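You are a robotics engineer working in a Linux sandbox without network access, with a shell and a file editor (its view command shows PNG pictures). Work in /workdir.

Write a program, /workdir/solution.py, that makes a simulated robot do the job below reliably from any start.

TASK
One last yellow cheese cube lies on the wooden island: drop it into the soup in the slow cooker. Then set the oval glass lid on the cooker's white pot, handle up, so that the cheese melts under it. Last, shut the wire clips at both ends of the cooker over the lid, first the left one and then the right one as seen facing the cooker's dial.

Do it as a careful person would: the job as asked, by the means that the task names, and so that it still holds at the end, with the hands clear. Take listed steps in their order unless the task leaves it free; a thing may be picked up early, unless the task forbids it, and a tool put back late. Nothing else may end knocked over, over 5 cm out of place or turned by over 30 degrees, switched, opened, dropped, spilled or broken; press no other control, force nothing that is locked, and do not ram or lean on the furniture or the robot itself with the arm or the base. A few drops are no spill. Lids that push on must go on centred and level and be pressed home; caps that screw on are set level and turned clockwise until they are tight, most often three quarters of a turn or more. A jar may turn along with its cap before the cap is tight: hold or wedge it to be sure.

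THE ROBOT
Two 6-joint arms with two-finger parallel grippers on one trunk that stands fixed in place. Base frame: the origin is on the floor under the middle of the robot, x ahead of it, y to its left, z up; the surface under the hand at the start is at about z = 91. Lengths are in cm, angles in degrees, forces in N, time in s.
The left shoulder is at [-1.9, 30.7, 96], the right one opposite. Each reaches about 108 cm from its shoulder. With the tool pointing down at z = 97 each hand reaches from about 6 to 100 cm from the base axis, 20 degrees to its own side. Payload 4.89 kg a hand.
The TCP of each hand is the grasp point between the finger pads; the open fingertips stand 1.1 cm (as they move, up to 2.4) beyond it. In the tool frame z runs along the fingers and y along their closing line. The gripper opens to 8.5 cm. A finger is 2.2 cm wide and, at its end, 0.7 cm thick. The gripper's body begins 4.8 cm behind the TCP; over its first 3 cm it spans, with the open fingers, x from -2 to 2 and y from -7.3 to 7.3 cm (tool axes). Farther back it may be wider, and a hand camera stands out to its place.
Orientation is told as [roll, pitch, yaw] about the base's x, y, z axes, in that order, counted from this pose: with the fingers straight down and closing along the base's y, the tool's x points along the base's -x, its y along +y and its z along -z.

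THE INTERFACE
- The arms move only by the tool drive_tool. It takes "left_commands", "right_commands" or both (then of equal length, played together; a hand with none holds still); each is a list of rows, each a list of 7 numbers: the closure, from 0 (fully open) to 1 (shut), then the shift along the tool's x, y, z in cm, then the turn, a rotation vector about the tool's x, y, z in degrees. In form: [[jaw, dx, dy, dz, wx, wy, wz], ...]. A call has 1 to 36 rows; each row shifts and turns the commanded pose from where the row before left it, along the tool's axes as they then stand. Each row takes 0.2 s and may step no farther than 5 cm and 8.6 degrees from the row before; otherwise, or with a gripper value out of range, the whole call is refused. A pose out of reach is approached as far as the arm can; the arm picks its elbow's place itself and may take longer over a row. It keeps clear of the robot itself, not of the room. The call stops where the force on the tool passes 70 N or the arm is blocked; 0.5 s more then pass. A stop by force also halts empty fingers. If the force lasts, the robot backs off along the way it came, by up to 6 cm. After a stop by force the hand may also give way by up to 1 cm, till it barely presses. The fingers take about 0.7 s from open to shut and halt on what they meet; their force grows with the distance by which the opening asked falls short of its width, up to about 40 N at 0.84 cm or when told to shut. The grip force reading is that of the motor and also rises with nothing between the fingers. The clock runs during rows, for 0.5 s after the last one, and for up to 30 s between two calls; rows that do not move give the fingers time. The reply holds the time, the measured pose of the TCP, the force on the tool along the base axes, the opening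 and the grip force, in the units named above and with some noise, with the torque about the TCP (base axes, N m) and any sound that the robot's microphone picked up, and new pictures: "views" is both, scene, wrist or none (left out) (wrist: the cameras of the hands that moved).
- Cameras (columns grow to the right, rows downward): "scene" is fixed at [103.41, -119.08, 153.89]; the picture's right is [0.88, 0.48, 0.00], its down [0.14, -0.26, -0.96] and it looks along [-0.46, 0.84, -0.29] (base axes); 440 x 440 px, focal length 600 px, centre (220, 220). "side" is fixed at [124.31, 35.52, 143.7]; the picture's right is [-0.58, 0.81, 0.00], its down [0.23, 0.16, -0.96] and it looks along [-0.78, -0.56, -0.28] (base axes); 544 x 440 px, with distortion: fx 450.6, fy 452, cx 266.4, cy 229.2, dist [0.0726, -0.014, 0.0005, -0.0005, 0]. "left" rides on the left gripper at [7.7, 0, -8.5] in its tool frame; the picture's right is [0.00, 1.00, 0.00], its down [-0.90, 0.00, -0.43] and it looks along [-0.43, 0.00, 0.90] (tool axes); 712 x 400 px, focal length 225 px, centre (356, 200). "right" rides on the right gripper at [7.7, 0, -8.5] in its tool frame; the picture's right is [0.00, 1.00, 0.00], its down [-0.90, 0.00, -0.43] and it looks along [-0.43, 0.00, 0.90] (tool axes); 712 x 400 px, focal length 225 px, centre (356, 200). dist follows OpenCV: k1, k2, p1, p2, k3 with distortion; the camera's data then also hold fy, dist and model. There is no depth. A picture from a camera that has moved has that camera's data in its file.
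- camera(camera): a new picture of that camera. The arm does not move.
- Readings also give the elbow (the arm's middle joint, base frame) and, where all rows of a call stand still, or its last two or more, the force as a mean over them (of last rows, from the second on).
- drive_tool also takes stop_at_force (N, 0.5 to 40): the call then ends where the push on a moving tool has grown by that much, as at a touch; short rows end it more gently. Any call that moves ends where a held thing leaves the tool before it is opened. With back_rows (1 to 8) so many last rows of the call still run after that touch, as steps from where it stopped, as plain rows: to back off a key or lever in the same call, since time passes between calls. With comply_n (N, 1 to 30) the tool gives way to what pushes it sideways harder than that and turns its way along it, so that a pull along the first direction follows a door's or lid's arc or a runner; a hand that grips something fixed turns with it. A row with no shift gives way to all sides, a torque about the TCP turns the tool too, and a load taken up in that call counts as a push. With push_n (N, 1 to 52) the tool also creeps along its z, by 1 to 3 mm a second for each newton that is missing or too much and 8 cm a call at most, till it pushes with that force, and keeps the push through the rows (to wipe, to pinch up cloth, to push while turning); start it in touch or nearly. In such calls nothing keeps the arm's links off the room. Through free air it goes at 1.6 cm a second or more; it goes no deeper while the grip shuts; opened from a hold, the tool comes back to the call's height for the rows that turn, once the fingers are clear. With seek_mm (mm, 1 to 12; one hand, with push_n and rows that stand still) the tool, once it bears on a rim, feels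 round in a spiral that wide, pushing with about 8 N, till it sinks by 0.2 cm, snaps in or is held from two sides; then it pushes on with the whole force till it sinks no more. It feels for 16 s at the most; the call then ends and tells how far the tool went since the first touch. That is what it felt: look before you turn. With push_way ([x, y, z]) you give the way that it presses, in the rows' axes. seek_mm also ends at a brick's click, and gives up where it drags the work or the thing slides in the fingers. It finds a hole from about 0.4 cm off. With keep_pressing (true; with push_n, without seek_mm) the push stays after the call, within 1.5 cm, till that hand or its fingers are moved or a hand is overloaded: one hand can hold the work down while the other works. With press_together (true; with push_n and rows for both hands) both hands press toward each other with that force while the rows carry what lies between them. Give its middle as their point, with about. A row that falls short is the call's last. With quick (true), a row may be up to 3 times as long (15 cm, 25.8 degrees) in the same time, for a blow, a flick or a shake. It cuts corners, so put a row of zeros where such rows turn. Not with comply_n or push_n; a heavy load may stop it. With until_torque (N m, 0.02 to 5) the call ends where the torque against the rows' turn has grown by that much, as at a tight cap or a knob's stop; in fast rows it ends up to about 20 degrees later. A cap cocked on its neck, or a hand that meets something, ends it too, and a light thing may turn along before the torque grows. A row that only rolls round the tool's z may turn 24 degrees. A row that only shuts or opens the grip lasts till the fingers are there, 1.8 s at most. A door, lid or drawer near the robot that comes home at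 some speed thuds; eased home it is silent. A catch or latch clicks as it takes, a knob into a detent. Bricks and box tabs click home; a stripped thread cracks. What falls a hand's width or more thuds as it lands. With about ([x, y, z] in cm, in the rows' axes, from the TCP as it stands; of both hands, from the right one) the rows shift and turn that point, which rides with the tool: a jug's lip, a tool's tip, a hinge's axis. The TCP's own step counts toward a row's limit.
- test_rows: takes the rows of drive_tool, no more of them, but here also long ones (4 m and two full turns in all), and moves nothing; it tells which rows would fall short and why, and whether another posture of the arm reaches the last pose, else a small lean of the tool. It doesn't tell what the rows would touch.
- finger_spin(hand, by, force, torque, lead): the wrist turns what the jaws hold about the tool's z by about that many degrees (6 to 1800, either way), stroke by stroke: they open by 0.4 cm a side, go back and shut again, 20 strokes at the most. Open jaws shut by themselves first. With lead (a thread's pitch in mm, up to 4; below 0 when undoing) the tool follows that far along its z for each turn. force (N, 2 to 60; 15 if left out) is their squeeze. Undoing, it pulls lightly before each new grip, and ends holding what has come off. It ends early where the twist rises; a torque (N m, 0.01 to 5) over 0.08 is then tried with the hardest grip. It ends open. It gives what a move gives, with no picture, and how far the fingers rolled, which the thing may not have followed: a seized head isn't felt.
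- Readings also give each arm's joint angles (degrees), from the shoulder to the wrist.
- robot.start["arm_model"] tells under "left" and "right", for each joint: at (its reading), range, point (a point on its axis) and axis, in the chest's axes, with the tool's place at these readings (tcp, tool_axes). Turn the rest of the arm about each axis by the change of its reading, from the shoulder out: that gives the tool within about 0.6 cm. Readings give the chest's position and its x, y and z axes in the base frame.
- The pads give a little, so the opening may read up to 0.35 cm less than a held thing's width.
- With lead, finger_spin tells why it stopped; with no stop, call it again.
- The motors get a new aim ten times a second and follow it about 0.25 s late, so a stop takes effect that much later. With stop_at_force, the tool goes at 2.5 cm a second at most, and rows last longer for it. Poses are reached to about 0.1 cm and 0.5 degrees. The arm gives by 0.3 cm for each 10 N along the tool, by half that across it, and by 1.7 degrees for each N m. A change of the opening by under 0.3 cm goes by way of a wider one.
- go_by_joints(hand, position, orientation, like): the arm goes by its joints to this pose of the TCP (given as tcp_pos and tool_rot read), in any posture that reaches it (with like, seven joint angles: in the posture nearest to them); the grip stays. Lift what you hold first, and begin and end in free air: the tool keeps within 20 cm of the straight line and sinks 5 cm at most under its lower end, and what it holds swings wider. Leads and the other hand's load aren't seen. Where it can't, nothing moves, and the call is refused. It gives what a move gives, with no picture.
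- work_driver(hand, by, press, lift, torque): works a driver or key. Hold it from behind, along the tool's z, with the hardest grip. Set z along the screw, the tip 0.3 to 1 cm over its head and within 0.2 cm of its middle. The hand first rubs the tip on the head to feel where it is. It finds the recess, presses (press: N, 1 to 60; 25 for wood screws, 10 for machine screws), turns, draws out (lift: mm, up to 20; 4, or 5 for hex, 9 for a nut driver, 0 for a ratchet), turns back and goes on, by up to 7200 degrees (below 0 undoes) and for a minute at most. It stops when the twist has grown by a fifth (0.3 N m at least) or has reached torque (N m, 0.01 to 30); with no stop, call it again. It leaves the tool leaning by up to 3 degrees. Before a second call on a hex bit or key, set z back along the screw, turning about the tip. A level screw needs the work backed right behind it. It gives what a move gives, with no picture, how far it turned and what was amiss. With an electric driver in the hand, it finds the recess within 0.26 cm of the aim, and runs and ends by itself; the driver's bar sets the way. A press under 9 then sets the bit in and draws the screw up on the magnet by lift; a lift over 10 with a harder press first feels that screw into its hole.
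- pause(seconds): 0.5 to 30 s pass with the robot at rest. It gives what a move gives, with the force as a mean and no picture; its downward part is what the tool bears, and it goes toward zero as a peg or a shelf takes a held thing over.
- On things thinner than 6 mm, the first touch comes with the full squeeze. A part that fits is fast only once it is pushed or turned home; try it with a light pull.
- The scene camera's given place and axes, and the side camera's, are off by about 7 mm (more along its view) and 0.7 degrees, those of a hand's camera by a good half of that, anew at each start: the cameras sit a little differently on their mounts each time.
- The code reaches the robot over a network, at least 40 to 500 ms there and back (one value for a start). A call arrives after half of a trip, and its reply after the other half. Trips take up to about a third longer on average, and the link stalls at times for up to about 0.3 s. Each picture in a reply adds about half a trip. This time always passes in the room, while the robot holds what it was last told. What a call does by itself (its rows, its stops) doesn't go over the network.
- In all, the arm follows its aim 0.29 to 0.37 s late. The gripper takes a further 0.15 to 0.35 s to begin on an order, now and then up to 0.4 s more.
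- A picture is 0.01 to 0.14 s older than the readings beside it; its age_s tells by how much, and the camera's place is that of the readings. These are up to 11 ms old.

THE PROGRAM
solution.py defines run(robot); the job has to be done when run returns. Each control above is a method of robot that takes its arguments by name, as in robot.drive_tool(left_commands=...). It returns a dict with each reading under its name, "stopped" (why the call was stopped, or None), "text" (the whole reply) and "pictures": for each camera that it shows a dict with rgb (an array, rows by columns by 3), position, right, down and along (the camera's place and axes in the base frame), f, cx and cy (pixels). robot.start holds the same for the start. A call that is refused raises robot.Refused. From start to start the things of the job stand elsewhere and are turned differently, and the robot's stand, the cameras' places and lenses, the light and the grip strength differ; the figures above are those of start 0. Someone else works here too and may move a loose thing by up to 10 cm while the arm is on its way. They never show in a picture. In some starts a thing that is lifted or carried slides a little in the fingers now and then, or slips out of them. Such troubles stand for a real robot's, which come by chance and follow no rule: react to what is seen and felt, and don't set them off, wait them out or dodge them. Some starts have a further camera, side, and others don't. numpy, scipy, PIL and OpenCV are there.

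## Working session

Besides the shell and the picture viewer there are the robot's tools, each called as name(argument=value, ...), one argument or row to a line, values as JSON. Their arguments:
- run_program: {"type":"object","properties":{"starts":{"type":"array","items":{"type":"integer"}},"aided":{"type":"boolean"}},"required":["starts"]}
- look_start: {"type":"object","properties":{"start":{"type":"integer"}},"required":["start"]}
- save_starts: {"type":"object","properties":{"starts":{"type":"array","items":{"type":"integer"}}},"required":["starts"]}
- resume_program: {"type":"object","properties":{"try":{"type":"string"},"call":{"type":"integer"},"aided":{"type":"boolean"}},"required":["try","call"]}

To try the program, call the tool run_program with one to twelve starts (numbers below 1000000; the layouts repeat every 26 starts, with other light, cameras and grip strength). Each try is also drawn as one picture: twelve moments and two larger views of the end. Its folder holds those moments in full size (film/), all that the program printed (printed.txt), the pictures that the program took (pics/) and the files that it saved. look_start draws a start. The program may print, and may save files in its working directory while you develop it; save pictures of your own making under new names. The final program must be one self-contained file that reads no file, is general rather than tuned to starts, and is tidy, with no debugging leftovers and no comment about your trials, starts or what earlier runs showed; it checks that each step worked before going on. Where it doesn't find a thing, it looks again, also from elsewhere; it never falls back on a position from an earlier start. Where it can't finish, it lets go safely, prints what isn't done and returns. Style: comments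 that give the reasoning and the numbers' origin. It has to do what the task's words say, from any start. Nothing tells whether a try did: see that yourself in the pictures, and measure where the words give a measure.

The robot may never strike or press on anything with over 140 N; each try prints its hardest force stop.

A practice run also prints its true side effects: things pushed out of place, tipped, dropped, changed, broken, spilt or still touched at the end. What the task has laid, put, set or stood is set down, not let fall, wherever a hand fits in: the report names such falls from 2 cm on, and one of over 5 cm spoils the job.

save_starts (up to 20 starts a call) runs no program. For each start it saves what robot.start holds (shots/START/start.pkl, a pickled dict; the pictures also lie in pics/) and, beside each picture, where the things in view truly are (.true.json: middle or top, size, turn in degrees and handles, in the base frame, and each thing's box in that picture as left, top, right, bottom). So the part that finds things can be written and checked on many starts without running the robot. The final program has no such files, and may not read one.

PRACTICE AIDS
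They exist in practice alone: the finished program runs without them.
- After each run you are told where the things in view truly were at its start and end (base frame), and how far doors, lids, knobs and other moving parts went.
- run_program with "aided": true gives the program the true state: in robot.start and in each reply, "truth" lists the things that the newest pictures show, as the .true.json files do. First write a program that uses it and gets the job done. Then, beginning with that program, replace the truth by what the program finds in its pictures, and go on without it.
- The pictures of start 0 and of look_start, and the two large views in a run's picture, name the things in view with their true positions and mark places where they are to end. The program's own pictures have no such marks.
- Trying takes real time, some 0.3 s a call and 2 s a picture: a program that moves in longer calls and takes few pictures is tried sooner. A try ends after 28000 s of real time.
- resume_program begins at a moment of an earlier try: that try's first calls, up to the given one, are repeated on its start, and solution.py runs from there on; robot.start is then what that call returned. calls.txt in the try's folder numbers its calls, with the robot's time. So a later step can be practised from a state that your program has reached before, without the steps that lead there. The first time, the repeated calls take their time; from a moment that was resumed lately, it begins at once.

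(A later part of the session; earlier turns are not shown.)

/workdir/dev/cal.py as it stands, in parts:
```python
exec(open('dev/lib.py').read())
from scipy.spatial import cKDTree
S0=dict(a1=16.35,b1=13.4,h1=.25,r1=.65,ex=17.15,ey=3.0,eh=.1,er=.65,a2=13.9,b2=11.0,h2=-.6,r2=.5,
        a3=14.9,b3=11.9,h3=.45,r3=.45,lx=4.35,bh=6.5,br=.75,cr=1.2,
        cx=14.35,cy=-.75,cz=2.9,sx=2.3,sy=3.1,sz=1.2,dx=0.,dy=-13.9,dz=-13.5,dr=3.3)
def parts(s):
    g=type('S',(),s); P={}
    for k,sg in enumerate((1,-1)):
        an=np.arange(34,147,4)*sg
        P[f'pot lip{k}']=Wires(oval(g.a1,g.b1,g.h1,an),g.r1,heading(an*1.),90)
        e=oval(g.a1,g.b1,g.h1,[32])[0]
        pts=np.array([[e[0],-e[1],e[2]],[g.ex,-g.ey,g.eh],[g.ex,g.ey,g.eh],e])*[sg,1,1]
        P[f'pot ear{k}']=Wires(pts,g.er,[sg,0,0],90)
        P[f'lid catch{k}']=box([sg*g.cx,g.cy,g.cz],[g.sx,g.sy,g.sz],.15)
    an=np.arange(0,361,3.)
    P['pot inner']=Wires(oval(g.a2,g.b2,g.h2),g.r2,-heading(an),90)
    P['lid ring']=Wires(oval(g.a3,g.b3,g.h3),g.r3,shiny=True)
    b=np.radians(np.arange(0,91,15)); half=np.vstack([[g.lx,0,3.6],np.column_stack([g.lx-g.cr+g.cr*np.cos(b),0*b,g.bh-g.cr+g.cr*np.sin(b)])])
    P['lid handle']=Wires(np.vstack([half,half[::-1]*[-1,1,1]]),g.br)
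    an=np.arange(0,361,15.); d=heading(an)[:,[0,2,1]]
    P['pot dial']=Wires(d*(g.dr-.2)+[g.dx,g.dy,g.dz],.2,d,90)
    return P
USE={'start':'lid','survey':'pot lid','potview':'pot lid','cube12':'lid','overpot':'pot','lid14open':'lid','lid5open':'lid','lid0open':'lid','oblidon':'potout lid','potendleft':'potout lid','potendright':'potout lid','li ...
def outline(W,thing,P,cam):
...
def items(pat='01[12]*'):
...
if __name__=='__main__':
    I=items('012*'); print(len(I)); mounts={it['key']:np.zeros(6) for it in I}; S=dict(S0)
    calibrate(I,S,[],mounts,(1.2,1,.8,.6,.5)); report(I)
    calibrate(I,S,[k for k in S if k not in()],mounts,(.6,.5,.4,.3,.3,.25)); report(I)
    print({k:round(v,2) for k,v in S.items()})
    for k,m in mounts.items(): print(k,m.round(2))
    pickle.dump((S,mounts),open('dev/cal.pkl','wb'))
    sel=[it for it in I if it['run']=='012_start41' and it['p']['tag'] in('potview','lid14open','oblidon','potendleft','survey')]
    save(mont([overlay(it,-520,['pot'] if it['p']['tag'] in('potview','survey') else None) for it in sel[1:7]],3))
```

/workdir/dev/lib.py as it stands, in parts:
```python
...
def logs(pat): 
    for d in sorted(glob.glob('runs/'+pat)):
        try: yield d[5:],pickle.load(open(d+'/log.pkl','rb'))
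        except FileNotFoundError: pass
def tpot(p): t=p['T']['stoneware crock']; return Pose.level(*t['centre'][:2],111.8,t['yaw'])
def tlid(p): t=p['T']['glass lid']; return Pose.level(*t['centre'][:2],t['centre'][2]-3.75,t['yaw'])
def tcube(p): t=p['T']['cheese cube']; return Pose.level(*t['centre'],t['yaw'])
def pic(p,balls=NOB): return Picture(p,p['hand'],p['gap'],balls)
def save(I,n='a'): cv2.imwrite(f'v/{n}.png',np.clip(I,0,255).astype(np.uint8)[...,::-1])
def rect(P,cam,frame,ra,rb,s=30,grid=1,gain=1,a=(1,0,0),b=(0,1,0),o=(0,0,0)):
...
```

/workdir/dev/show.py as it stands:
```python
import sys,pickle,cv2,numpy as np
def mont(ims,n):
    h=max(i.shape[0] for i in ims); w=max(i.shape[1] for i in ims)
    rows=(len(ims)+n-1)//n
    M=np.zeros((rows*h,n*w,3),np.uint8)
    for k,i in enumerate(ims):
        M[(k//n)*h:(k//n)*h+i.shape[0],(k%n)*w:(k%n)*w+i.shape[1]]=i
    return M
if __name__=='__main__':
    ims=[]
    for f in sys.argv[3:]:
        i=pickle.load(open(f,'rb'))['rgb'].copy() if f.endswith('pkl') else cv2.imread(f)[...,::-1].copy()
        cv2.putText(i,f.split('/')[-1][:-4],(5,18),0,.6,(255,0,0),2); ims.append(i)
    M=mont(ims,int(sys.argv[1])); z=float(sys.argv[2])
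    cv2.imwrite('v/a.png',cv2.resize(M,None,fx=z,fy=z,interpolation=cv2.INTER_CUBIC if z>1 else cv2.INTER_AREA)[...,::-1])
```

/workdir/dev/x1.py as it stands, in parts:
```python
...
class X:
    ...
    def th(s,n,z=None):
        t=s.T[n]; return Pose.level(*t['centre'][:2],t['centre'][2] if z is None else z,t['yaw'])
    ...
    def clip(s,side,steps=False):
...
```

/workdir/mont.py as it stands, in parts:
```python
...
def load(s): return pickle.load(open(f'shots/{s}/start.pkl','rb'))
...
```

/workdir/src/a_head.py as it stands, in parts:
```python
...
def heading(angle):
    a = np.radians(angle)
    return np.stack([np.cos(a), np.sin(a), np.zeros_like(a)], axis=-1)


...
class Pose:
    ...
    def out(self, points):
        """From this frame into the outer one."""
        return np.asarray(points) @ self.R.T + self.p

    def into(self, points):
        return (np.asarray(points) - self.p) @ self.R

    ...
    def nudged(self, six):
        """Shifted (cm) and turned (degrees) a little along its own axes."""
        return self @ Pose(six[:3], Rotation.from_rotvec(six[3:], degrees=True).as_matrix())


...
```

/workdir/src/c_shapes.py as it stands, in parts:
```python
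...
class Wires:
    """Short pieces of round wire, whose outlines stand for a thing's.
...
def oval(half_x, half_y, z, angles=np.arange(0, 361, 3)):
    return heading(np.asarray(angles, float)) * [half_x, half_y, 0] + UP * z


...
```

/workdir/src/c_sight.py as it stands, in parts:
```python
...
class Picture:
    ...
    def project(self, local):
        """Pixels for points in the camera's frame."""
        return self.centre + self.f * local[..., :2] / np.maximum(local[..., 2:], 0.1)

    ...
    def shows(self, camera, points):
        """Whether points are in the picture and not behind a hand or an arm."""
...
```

View /workdir/v/a.png

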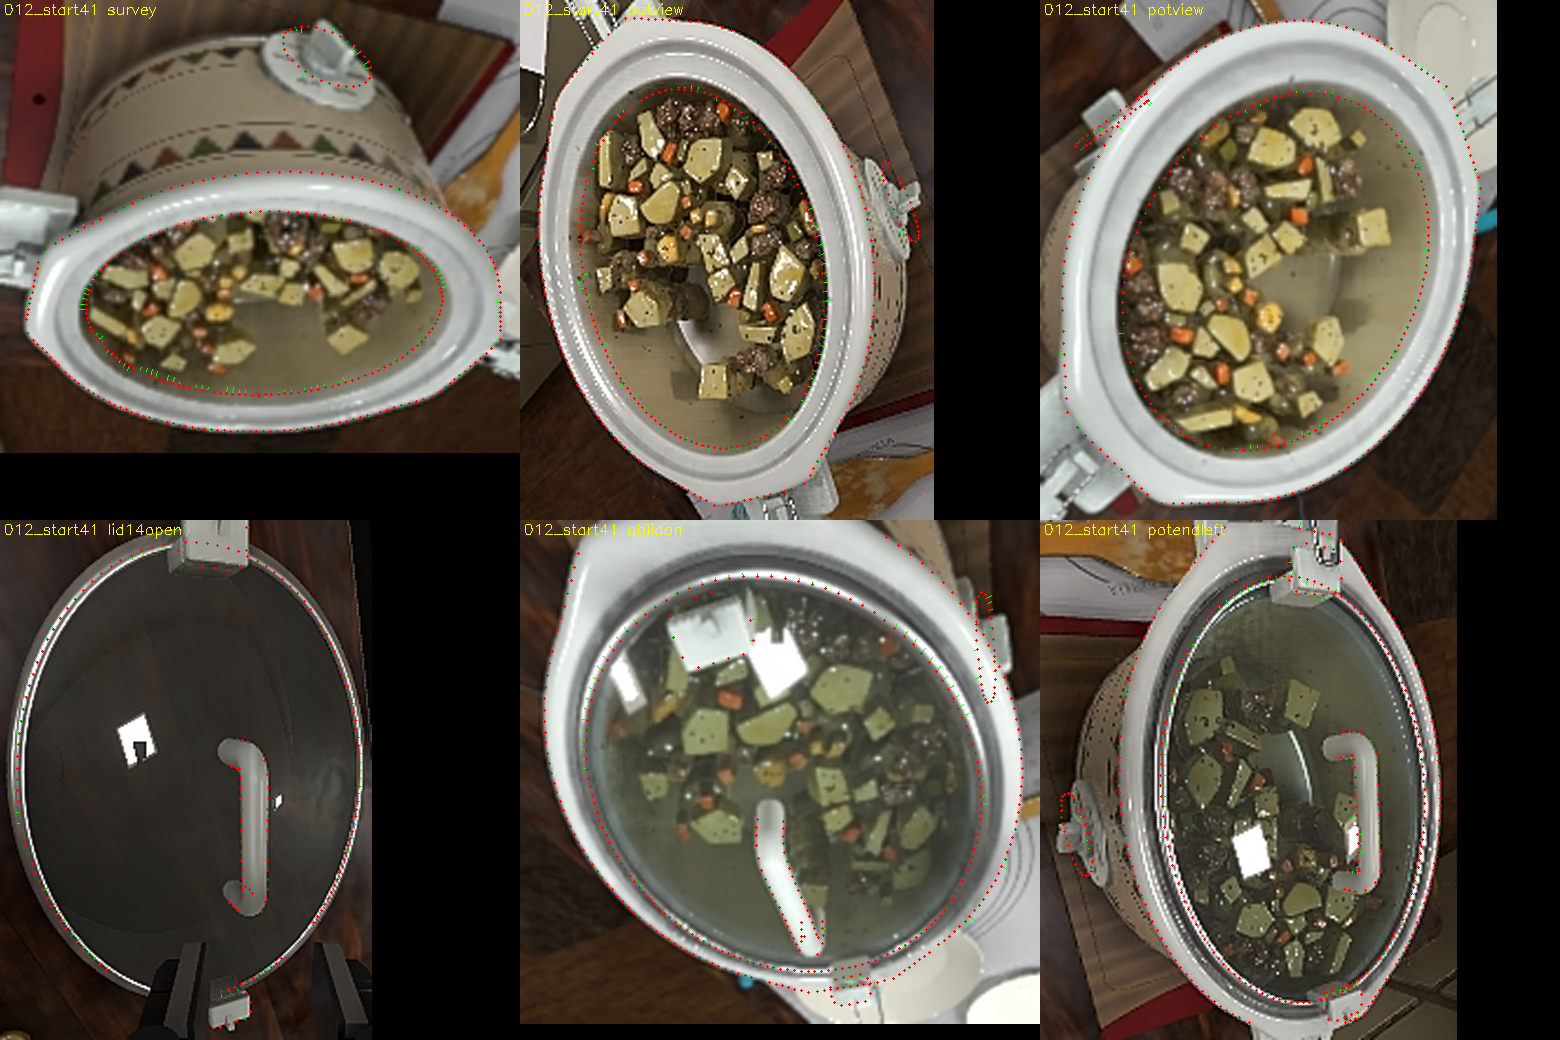

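```bash
cd /workdir && cat > dev/t2.py <<'EOF'
exec(open('dev/lib.py').read())
S,mounts=pickle.load(open('dev/cal.pkl','rb'))
def crop(P,cam,th,c,half,boxes,px=300):
    uv=P.project(cam.into(th.out(c))); d=cam.into(th.out(c))[2]; h=half*225/d; z=px/(2*h)
    if not(20<uv[0]<690 and 25<uv[1]<330): return None
    A=np.array([[z,0,px/2-z*uv[0]],[0,z,px/2-z*uv[1]]]); I=cv2.warpAffine(P.rgb,A,(px,px),flags=cv2.INTER_CUBIC).clip(0,255).astype(np.uint8)
    for lo,hi in boxes:
        for q in itertools.product(*zip(lo,hi)):
            u=(P.project(cam.into(th.out(q)))-uv)*z+px/2; cv2.circle(I,(int(u[0]),int(u[1])),2,(255,0,0) if q[2]==hi[2] else (0,255,0),-1)
    return d,I
ims=[]
for n,L in logs('012*'):
    for p in L:
        if p['tag'] in('cube12','cube4','cube0','lid14open','lid5open','potview','survey') and 'glass lid' in p['seen']:
            P=pic(p); cam=P.camera.nudged(mounts[n,p['hand']])
            for sg in(1,-1):
                r=crop(P,cam,tlid(p),[sg*14.2,-.75,2.5],3.5,[((sg*13.1,-2.3,1.4),(sg*15.3,.8,3.7))])
                if r and P.shows(cam,tlid(p).out([[sg*14.2,-.75,2.5]]))[0]: cv2.putText(r[1],f'{n[4:]} {p["tag"]} {sg} {r[0]:.0f}',(3,14),0,.5,(255,255,0),1); ims.append(r)
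ims.sort(key=lambda t:t[0]); save(mont([i for _,i in ims[:15]],5))
ims=[]
for n,L in logs('012*'):
    for p in L:
        if p['tag'] in('survey',) and p['hand']=='right' or p['tag']=='start' and p['hand']=='left':
            P=pic(p); cam=P.camera.nudged(mounts[n,p['hand']]); ims.append(rect(P,cam,tpot(p),(-6,6),(-19,-7),26,b=(0,0,1),o=(0,-13.,0)))
save(mont(ims[:10],5),'b')
EOF
python3 dev/t2.py
```

```text
(no output)
```

View /workdir/v/a.png

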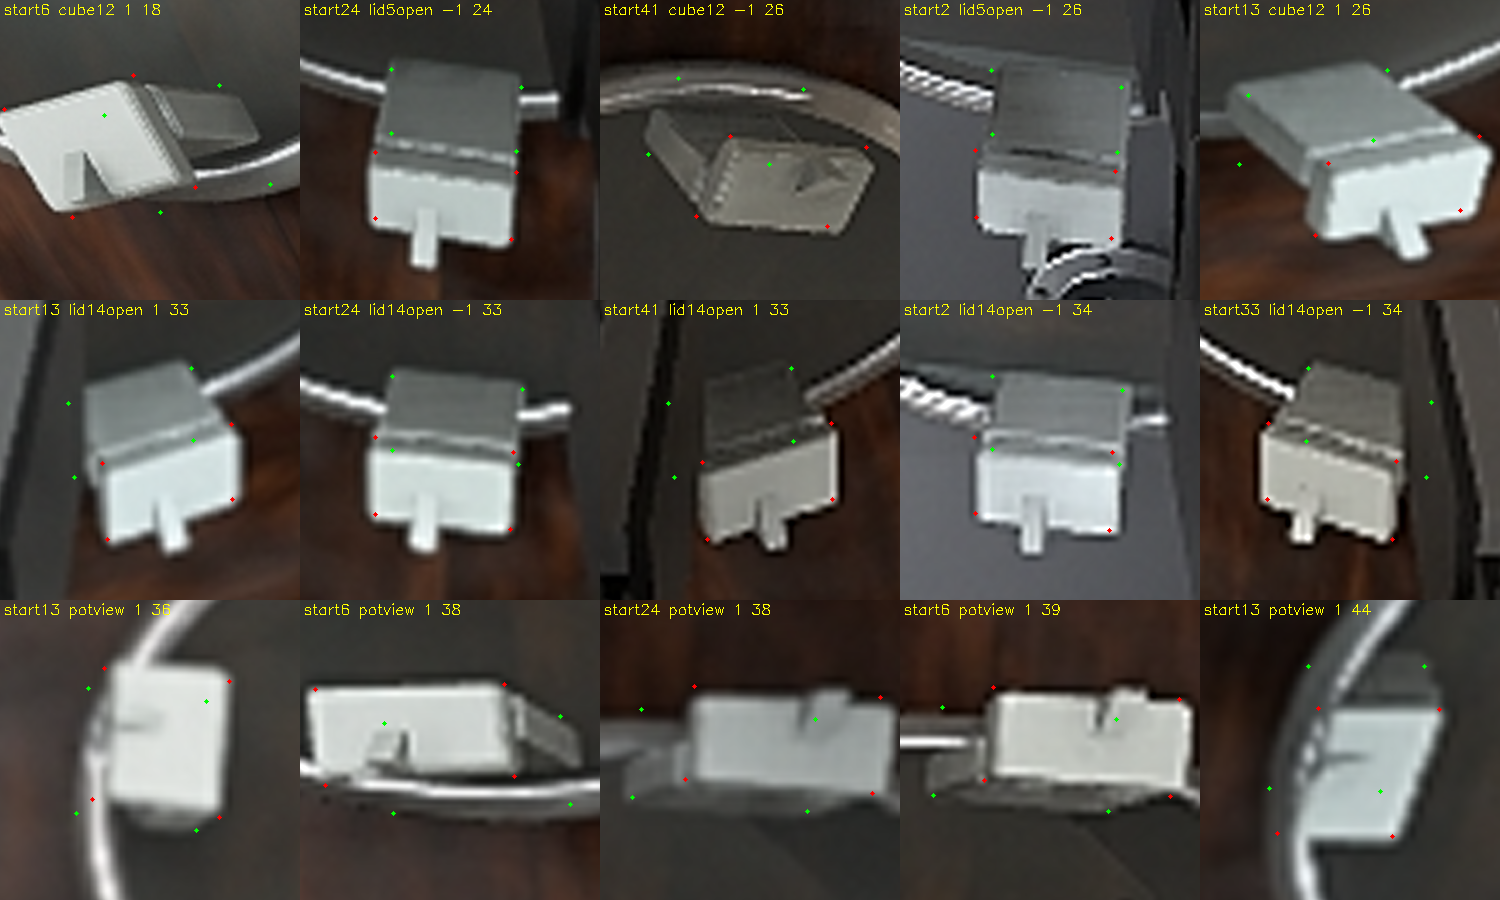

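View /workdir/v/b.png

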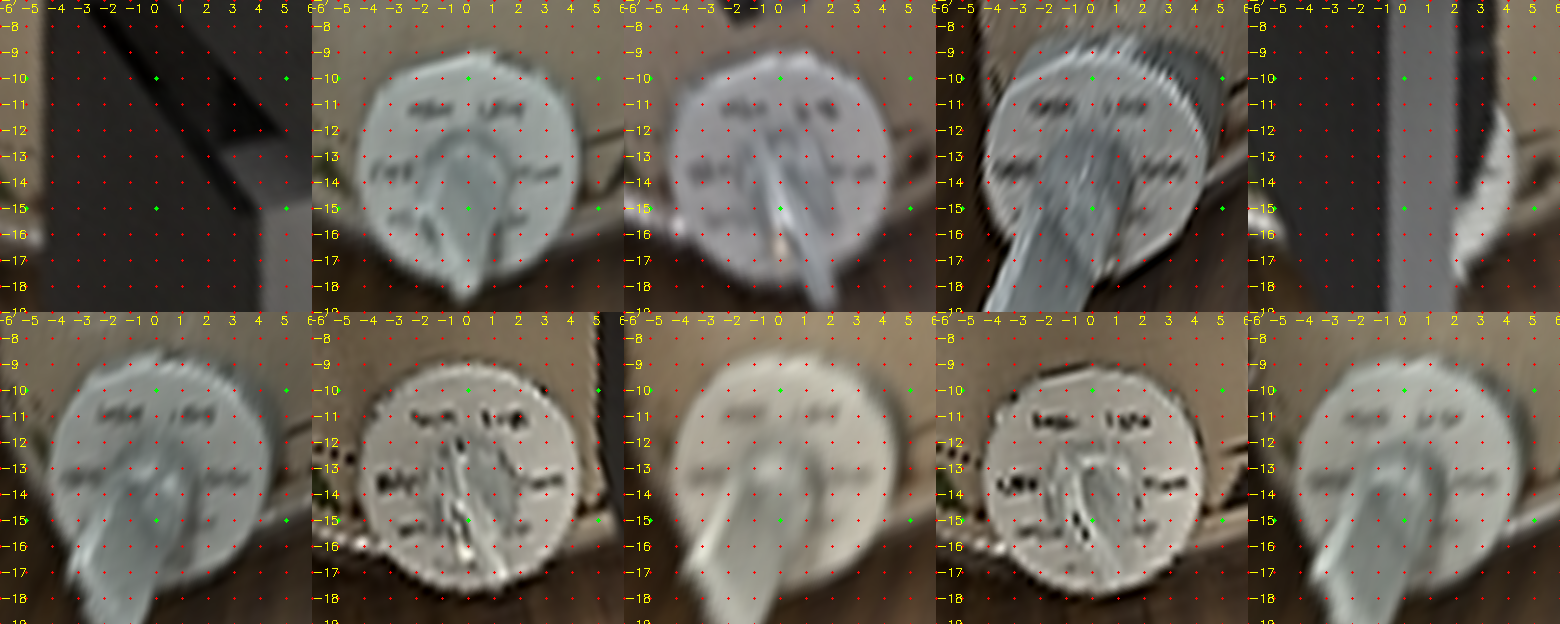

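```bash
cd /workdir && python3 - <<'EOF'
s=open('dev/cal.py').read()
s=s.replace("cx=14.35,cy=-.75,cz=2.9,sx=2.3,sy=3.1,sz=1.2,dx=0.,dy=-13.9,dz=-13.5,dr=3.3)","cx=14.3,cy0=-.75,cy1=-.75,cz=3.5,sx=2.2,sy=3.1,dx=0.,dy=-13.,dz=-13.4,dr=4.2,ea=32.)")
s=s.replace("S0=dict(a1=16.35,b1=13.4,h1=.25,r1=.65,ex=17.15,ey=3.0,eh=.1,er=.65,a2=13.9,b2=11.0,h2=-.6,r2=.5,","S0=dict(a1=16.2,b1=13.2,h1=.2,r1=.84,ex=16.8,ey=3.5,eh=.18,er=.88,")
s=s.replace("a3=14.9,b3=11.9,h3=.45,r3=.45,lx=4.35","a3=14.8,b3=11.8,h3=.4,r3=.42,lx=4.5")
s=s.replace("""P[f'lid catch{k}']=box([sg*g.cx,g.cy,g.cz],[g.sx,g.sy,g.sz],.15)""","""c=np.array([[1,1,0],[-1,1,0],[-1,-1,0],[1,-1,0],[1,1,0]]); P[f'lid catch{k}']=Wires(c*[g.sx/2-.1,g.sy/2-.1,0]+[sg*g.cx,s[f'cy{k}'],g.cz],.1,c,90)""")
s=s.replace("    P['pot inner']=Wires(oval(g.a2,g.b2,g.h2),g.r2,-heading(an),90)\n","")
s=s.replace("e=oval(g.a1,g.b1,g.h1,[32])[0]","e=oval(g.a1,g.b1,g.h1,[g.ea])[0]")
s=s.replace("I=items('012*')","I=items('01[12]*')")
s=s.replace("[k for k in S if k not in()]","[k for k in S if k not in('ea',)]")
s=s.replace("{k:round(v,2) for k,v in S.items()}","{k:round(float(v),2) for k,v in S.items()}")
s=s.replace("it['run']=='012_start41'","it['run']=='012_start13'")
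open('dev/cal.py','w').write(s)
EOF
time python3 dev/cal.py
```

```text
157
lid catch0   n  1218 strong 0.93 med c  109 off cm med -0.001 mad 0.174 px mad 1.13
lid catch1   n  1199 strong 0.92 med c   94 off cm med +0.022 mad 0.198 px mad 1.16
lid ring     n 12812 strong 0.93 med c  106 off cm med -0.002 mad 0.078 px mad 0.49
lid handle   n  4628 strong 0.91 med c   90 off cm med -0.010 mad 0.044 px mad 0.35
pot lip0     n  3427 strong 1.00 med c  167 off cm med +0.003 mad 0.032 px mad 0.17
pot ear0     n  1516 strong 0.93 med c  126 off cm med -0.006 mad 0.076 px mad 0.43
pot lip1     n  3249 strong 0.97 med c   65 off cm med -0.005 mad 0.061 px mad 0.42
pot ear1     n  1679 strong 0.92 med c   60 off cm med -0.018 mad 0.083 px mad 0.46
pot dial     n  2646 strong 0.86 med c   64 off cm med +0.021 mad 0.089 px mad 0.43
lid catch0   n  1237 strong 0.93 med c  110 off cm med -0.004 mad 0.056 px mad 0.36
lid catch1   n  1226 strong 0.94 med c   98 off cm med -0.007 mad 0.058 px mad 0.37
lid ring     n 12821 strong 0.91 med c  105 off cm med -0.001 mad 0.070 px mad 0.44
lid handle   n  4629 strong 0.90 med c   90 off cm med -0.001 mad 0.040 px mad 0.32
pot lip0     n  3425 strong 1.00 med c  167 off cm med +0.003 mad 0.029 px mad 0.16
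pot ear0     n  1524 strong 0.92 med c  125 off cm med -0.002 mad 0.071 px mad 0.41
pot lip1     n  3250 strong 0.96 med c   65 off cm med -0.004 mad 0.053 px mad 0.36
pot ear1     n  1678 strong 0.90 med c   60 off cm med -0.005 mad 0.079 px mad 0.43
pot dial     n  2712 strong 0.84 med c   62 off cm med -0.007 mad 0.067 px mad 0.33
{'a1': 16.17, 'b1': 13.2, 'h1': 0.21, 'r1': 0.84, 'ex': 16.8, 'ey': 3.55, 'eh': 0.17, 'er': 0.88, 'a3': 14.8, 'b3': 11.82, 'h3': 0.47, 'r3': 0.27, 'lx': 4.5, 'bh': 6.53, 'br': 0.74, 'cr': 1.23, 'cx': 14.21, 'cy0': -0.75, 'cy1': -0.74, 'cz': 3.99, 'sx': 1.98, 'sy': 3.2, 'dx': -0.02, 'dy': -12.92, 'dz': -13.42, 'dr': 4.26, 'ea': 32.0}
('011_start10', 'left') [ 0.09 -0.12 -0.06  0.02 -0.16  0.03]
('011_start10', 'right') [-0.2   0.37  0.21 -0.36  0.12  0.43]
('011_start11', 'left') [ 0.38 -0.17  0.73  0.06  0.39 -0.14]
('011_start11', 'right') [ 0.01 -0.26 -0.16  0.33  0.29 -0.01]
('011_start22', 'left') [-0.24 -0.32 -0.48 -0.34  0.09 -0.01]
('011_start22', 'right') [ 0.26  0.31  0.42 -0.4   0.06  0.01]
('011_start24', 'left') [ 0.01  0.51  0.07 -0.34  0.16  0.06]
('011_start24', 'right') [-0.15  0.25  0.34 -0.05  0.12  0.24]
('011_start6', 'left') [-0.14  0.15 -0.3  -0.3   0.13 -0.02]
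('011_start6', 'right') [ 0.34 -0.22  0.61 -0.54 -0.    0.71]
('011_start8', 'left') [-0.14 -0.34 -0.4  -0.21 -0.08  0.28]
('011_start8', 'right') [ 0.18  0.48 -0.05  0.13 -0.47  0.38]
('012_start13', 'left') [-0.07  0.49  0.15 -0.15 -0.46 -0.25]
('012_start13', 'right') [-0.08  0.06  0.45 -0.09 -0.13  0.23]
('012_start2', 'left') [-0.12  0.17  0.16  0.06  0.35 -0.3 ]
('012_start2', 'right') [ 0.05  0.13 -0.79  0.1  -0.49  0.24]
('012_start24', 'left') [ 0.12  0.38  0.19 -0.47  0.04  0.02]
('012_start24', 'right') [-0.15  0.26  0.35 -0.04  0.12  0.26]
('012_start33', 'left') [ 0.21  0.12 -1.1   0.02 -0.09 -0.03]
('012_start33', 'right') [-0.05 -0.28 -0.74  0.11 -0.06  0.1 ]
('012_start41', 'left') [-0.41  0.16  0.02 -0.02  0.25  0.22]
('012_start41', 'right') [ 0.23 -0.06  0.46  0.05  0.31  0.25]
('012_start6', 'left') [-0.15 -0.1  -0.32 -0.49  0.05 -0.01]
('012_start6', 'right') [ 0.39 -0.19  0.51 -0.52 -0.08  0.76]
real	0m17.025s
user	0m30.409s
sys	0m1.262s
```

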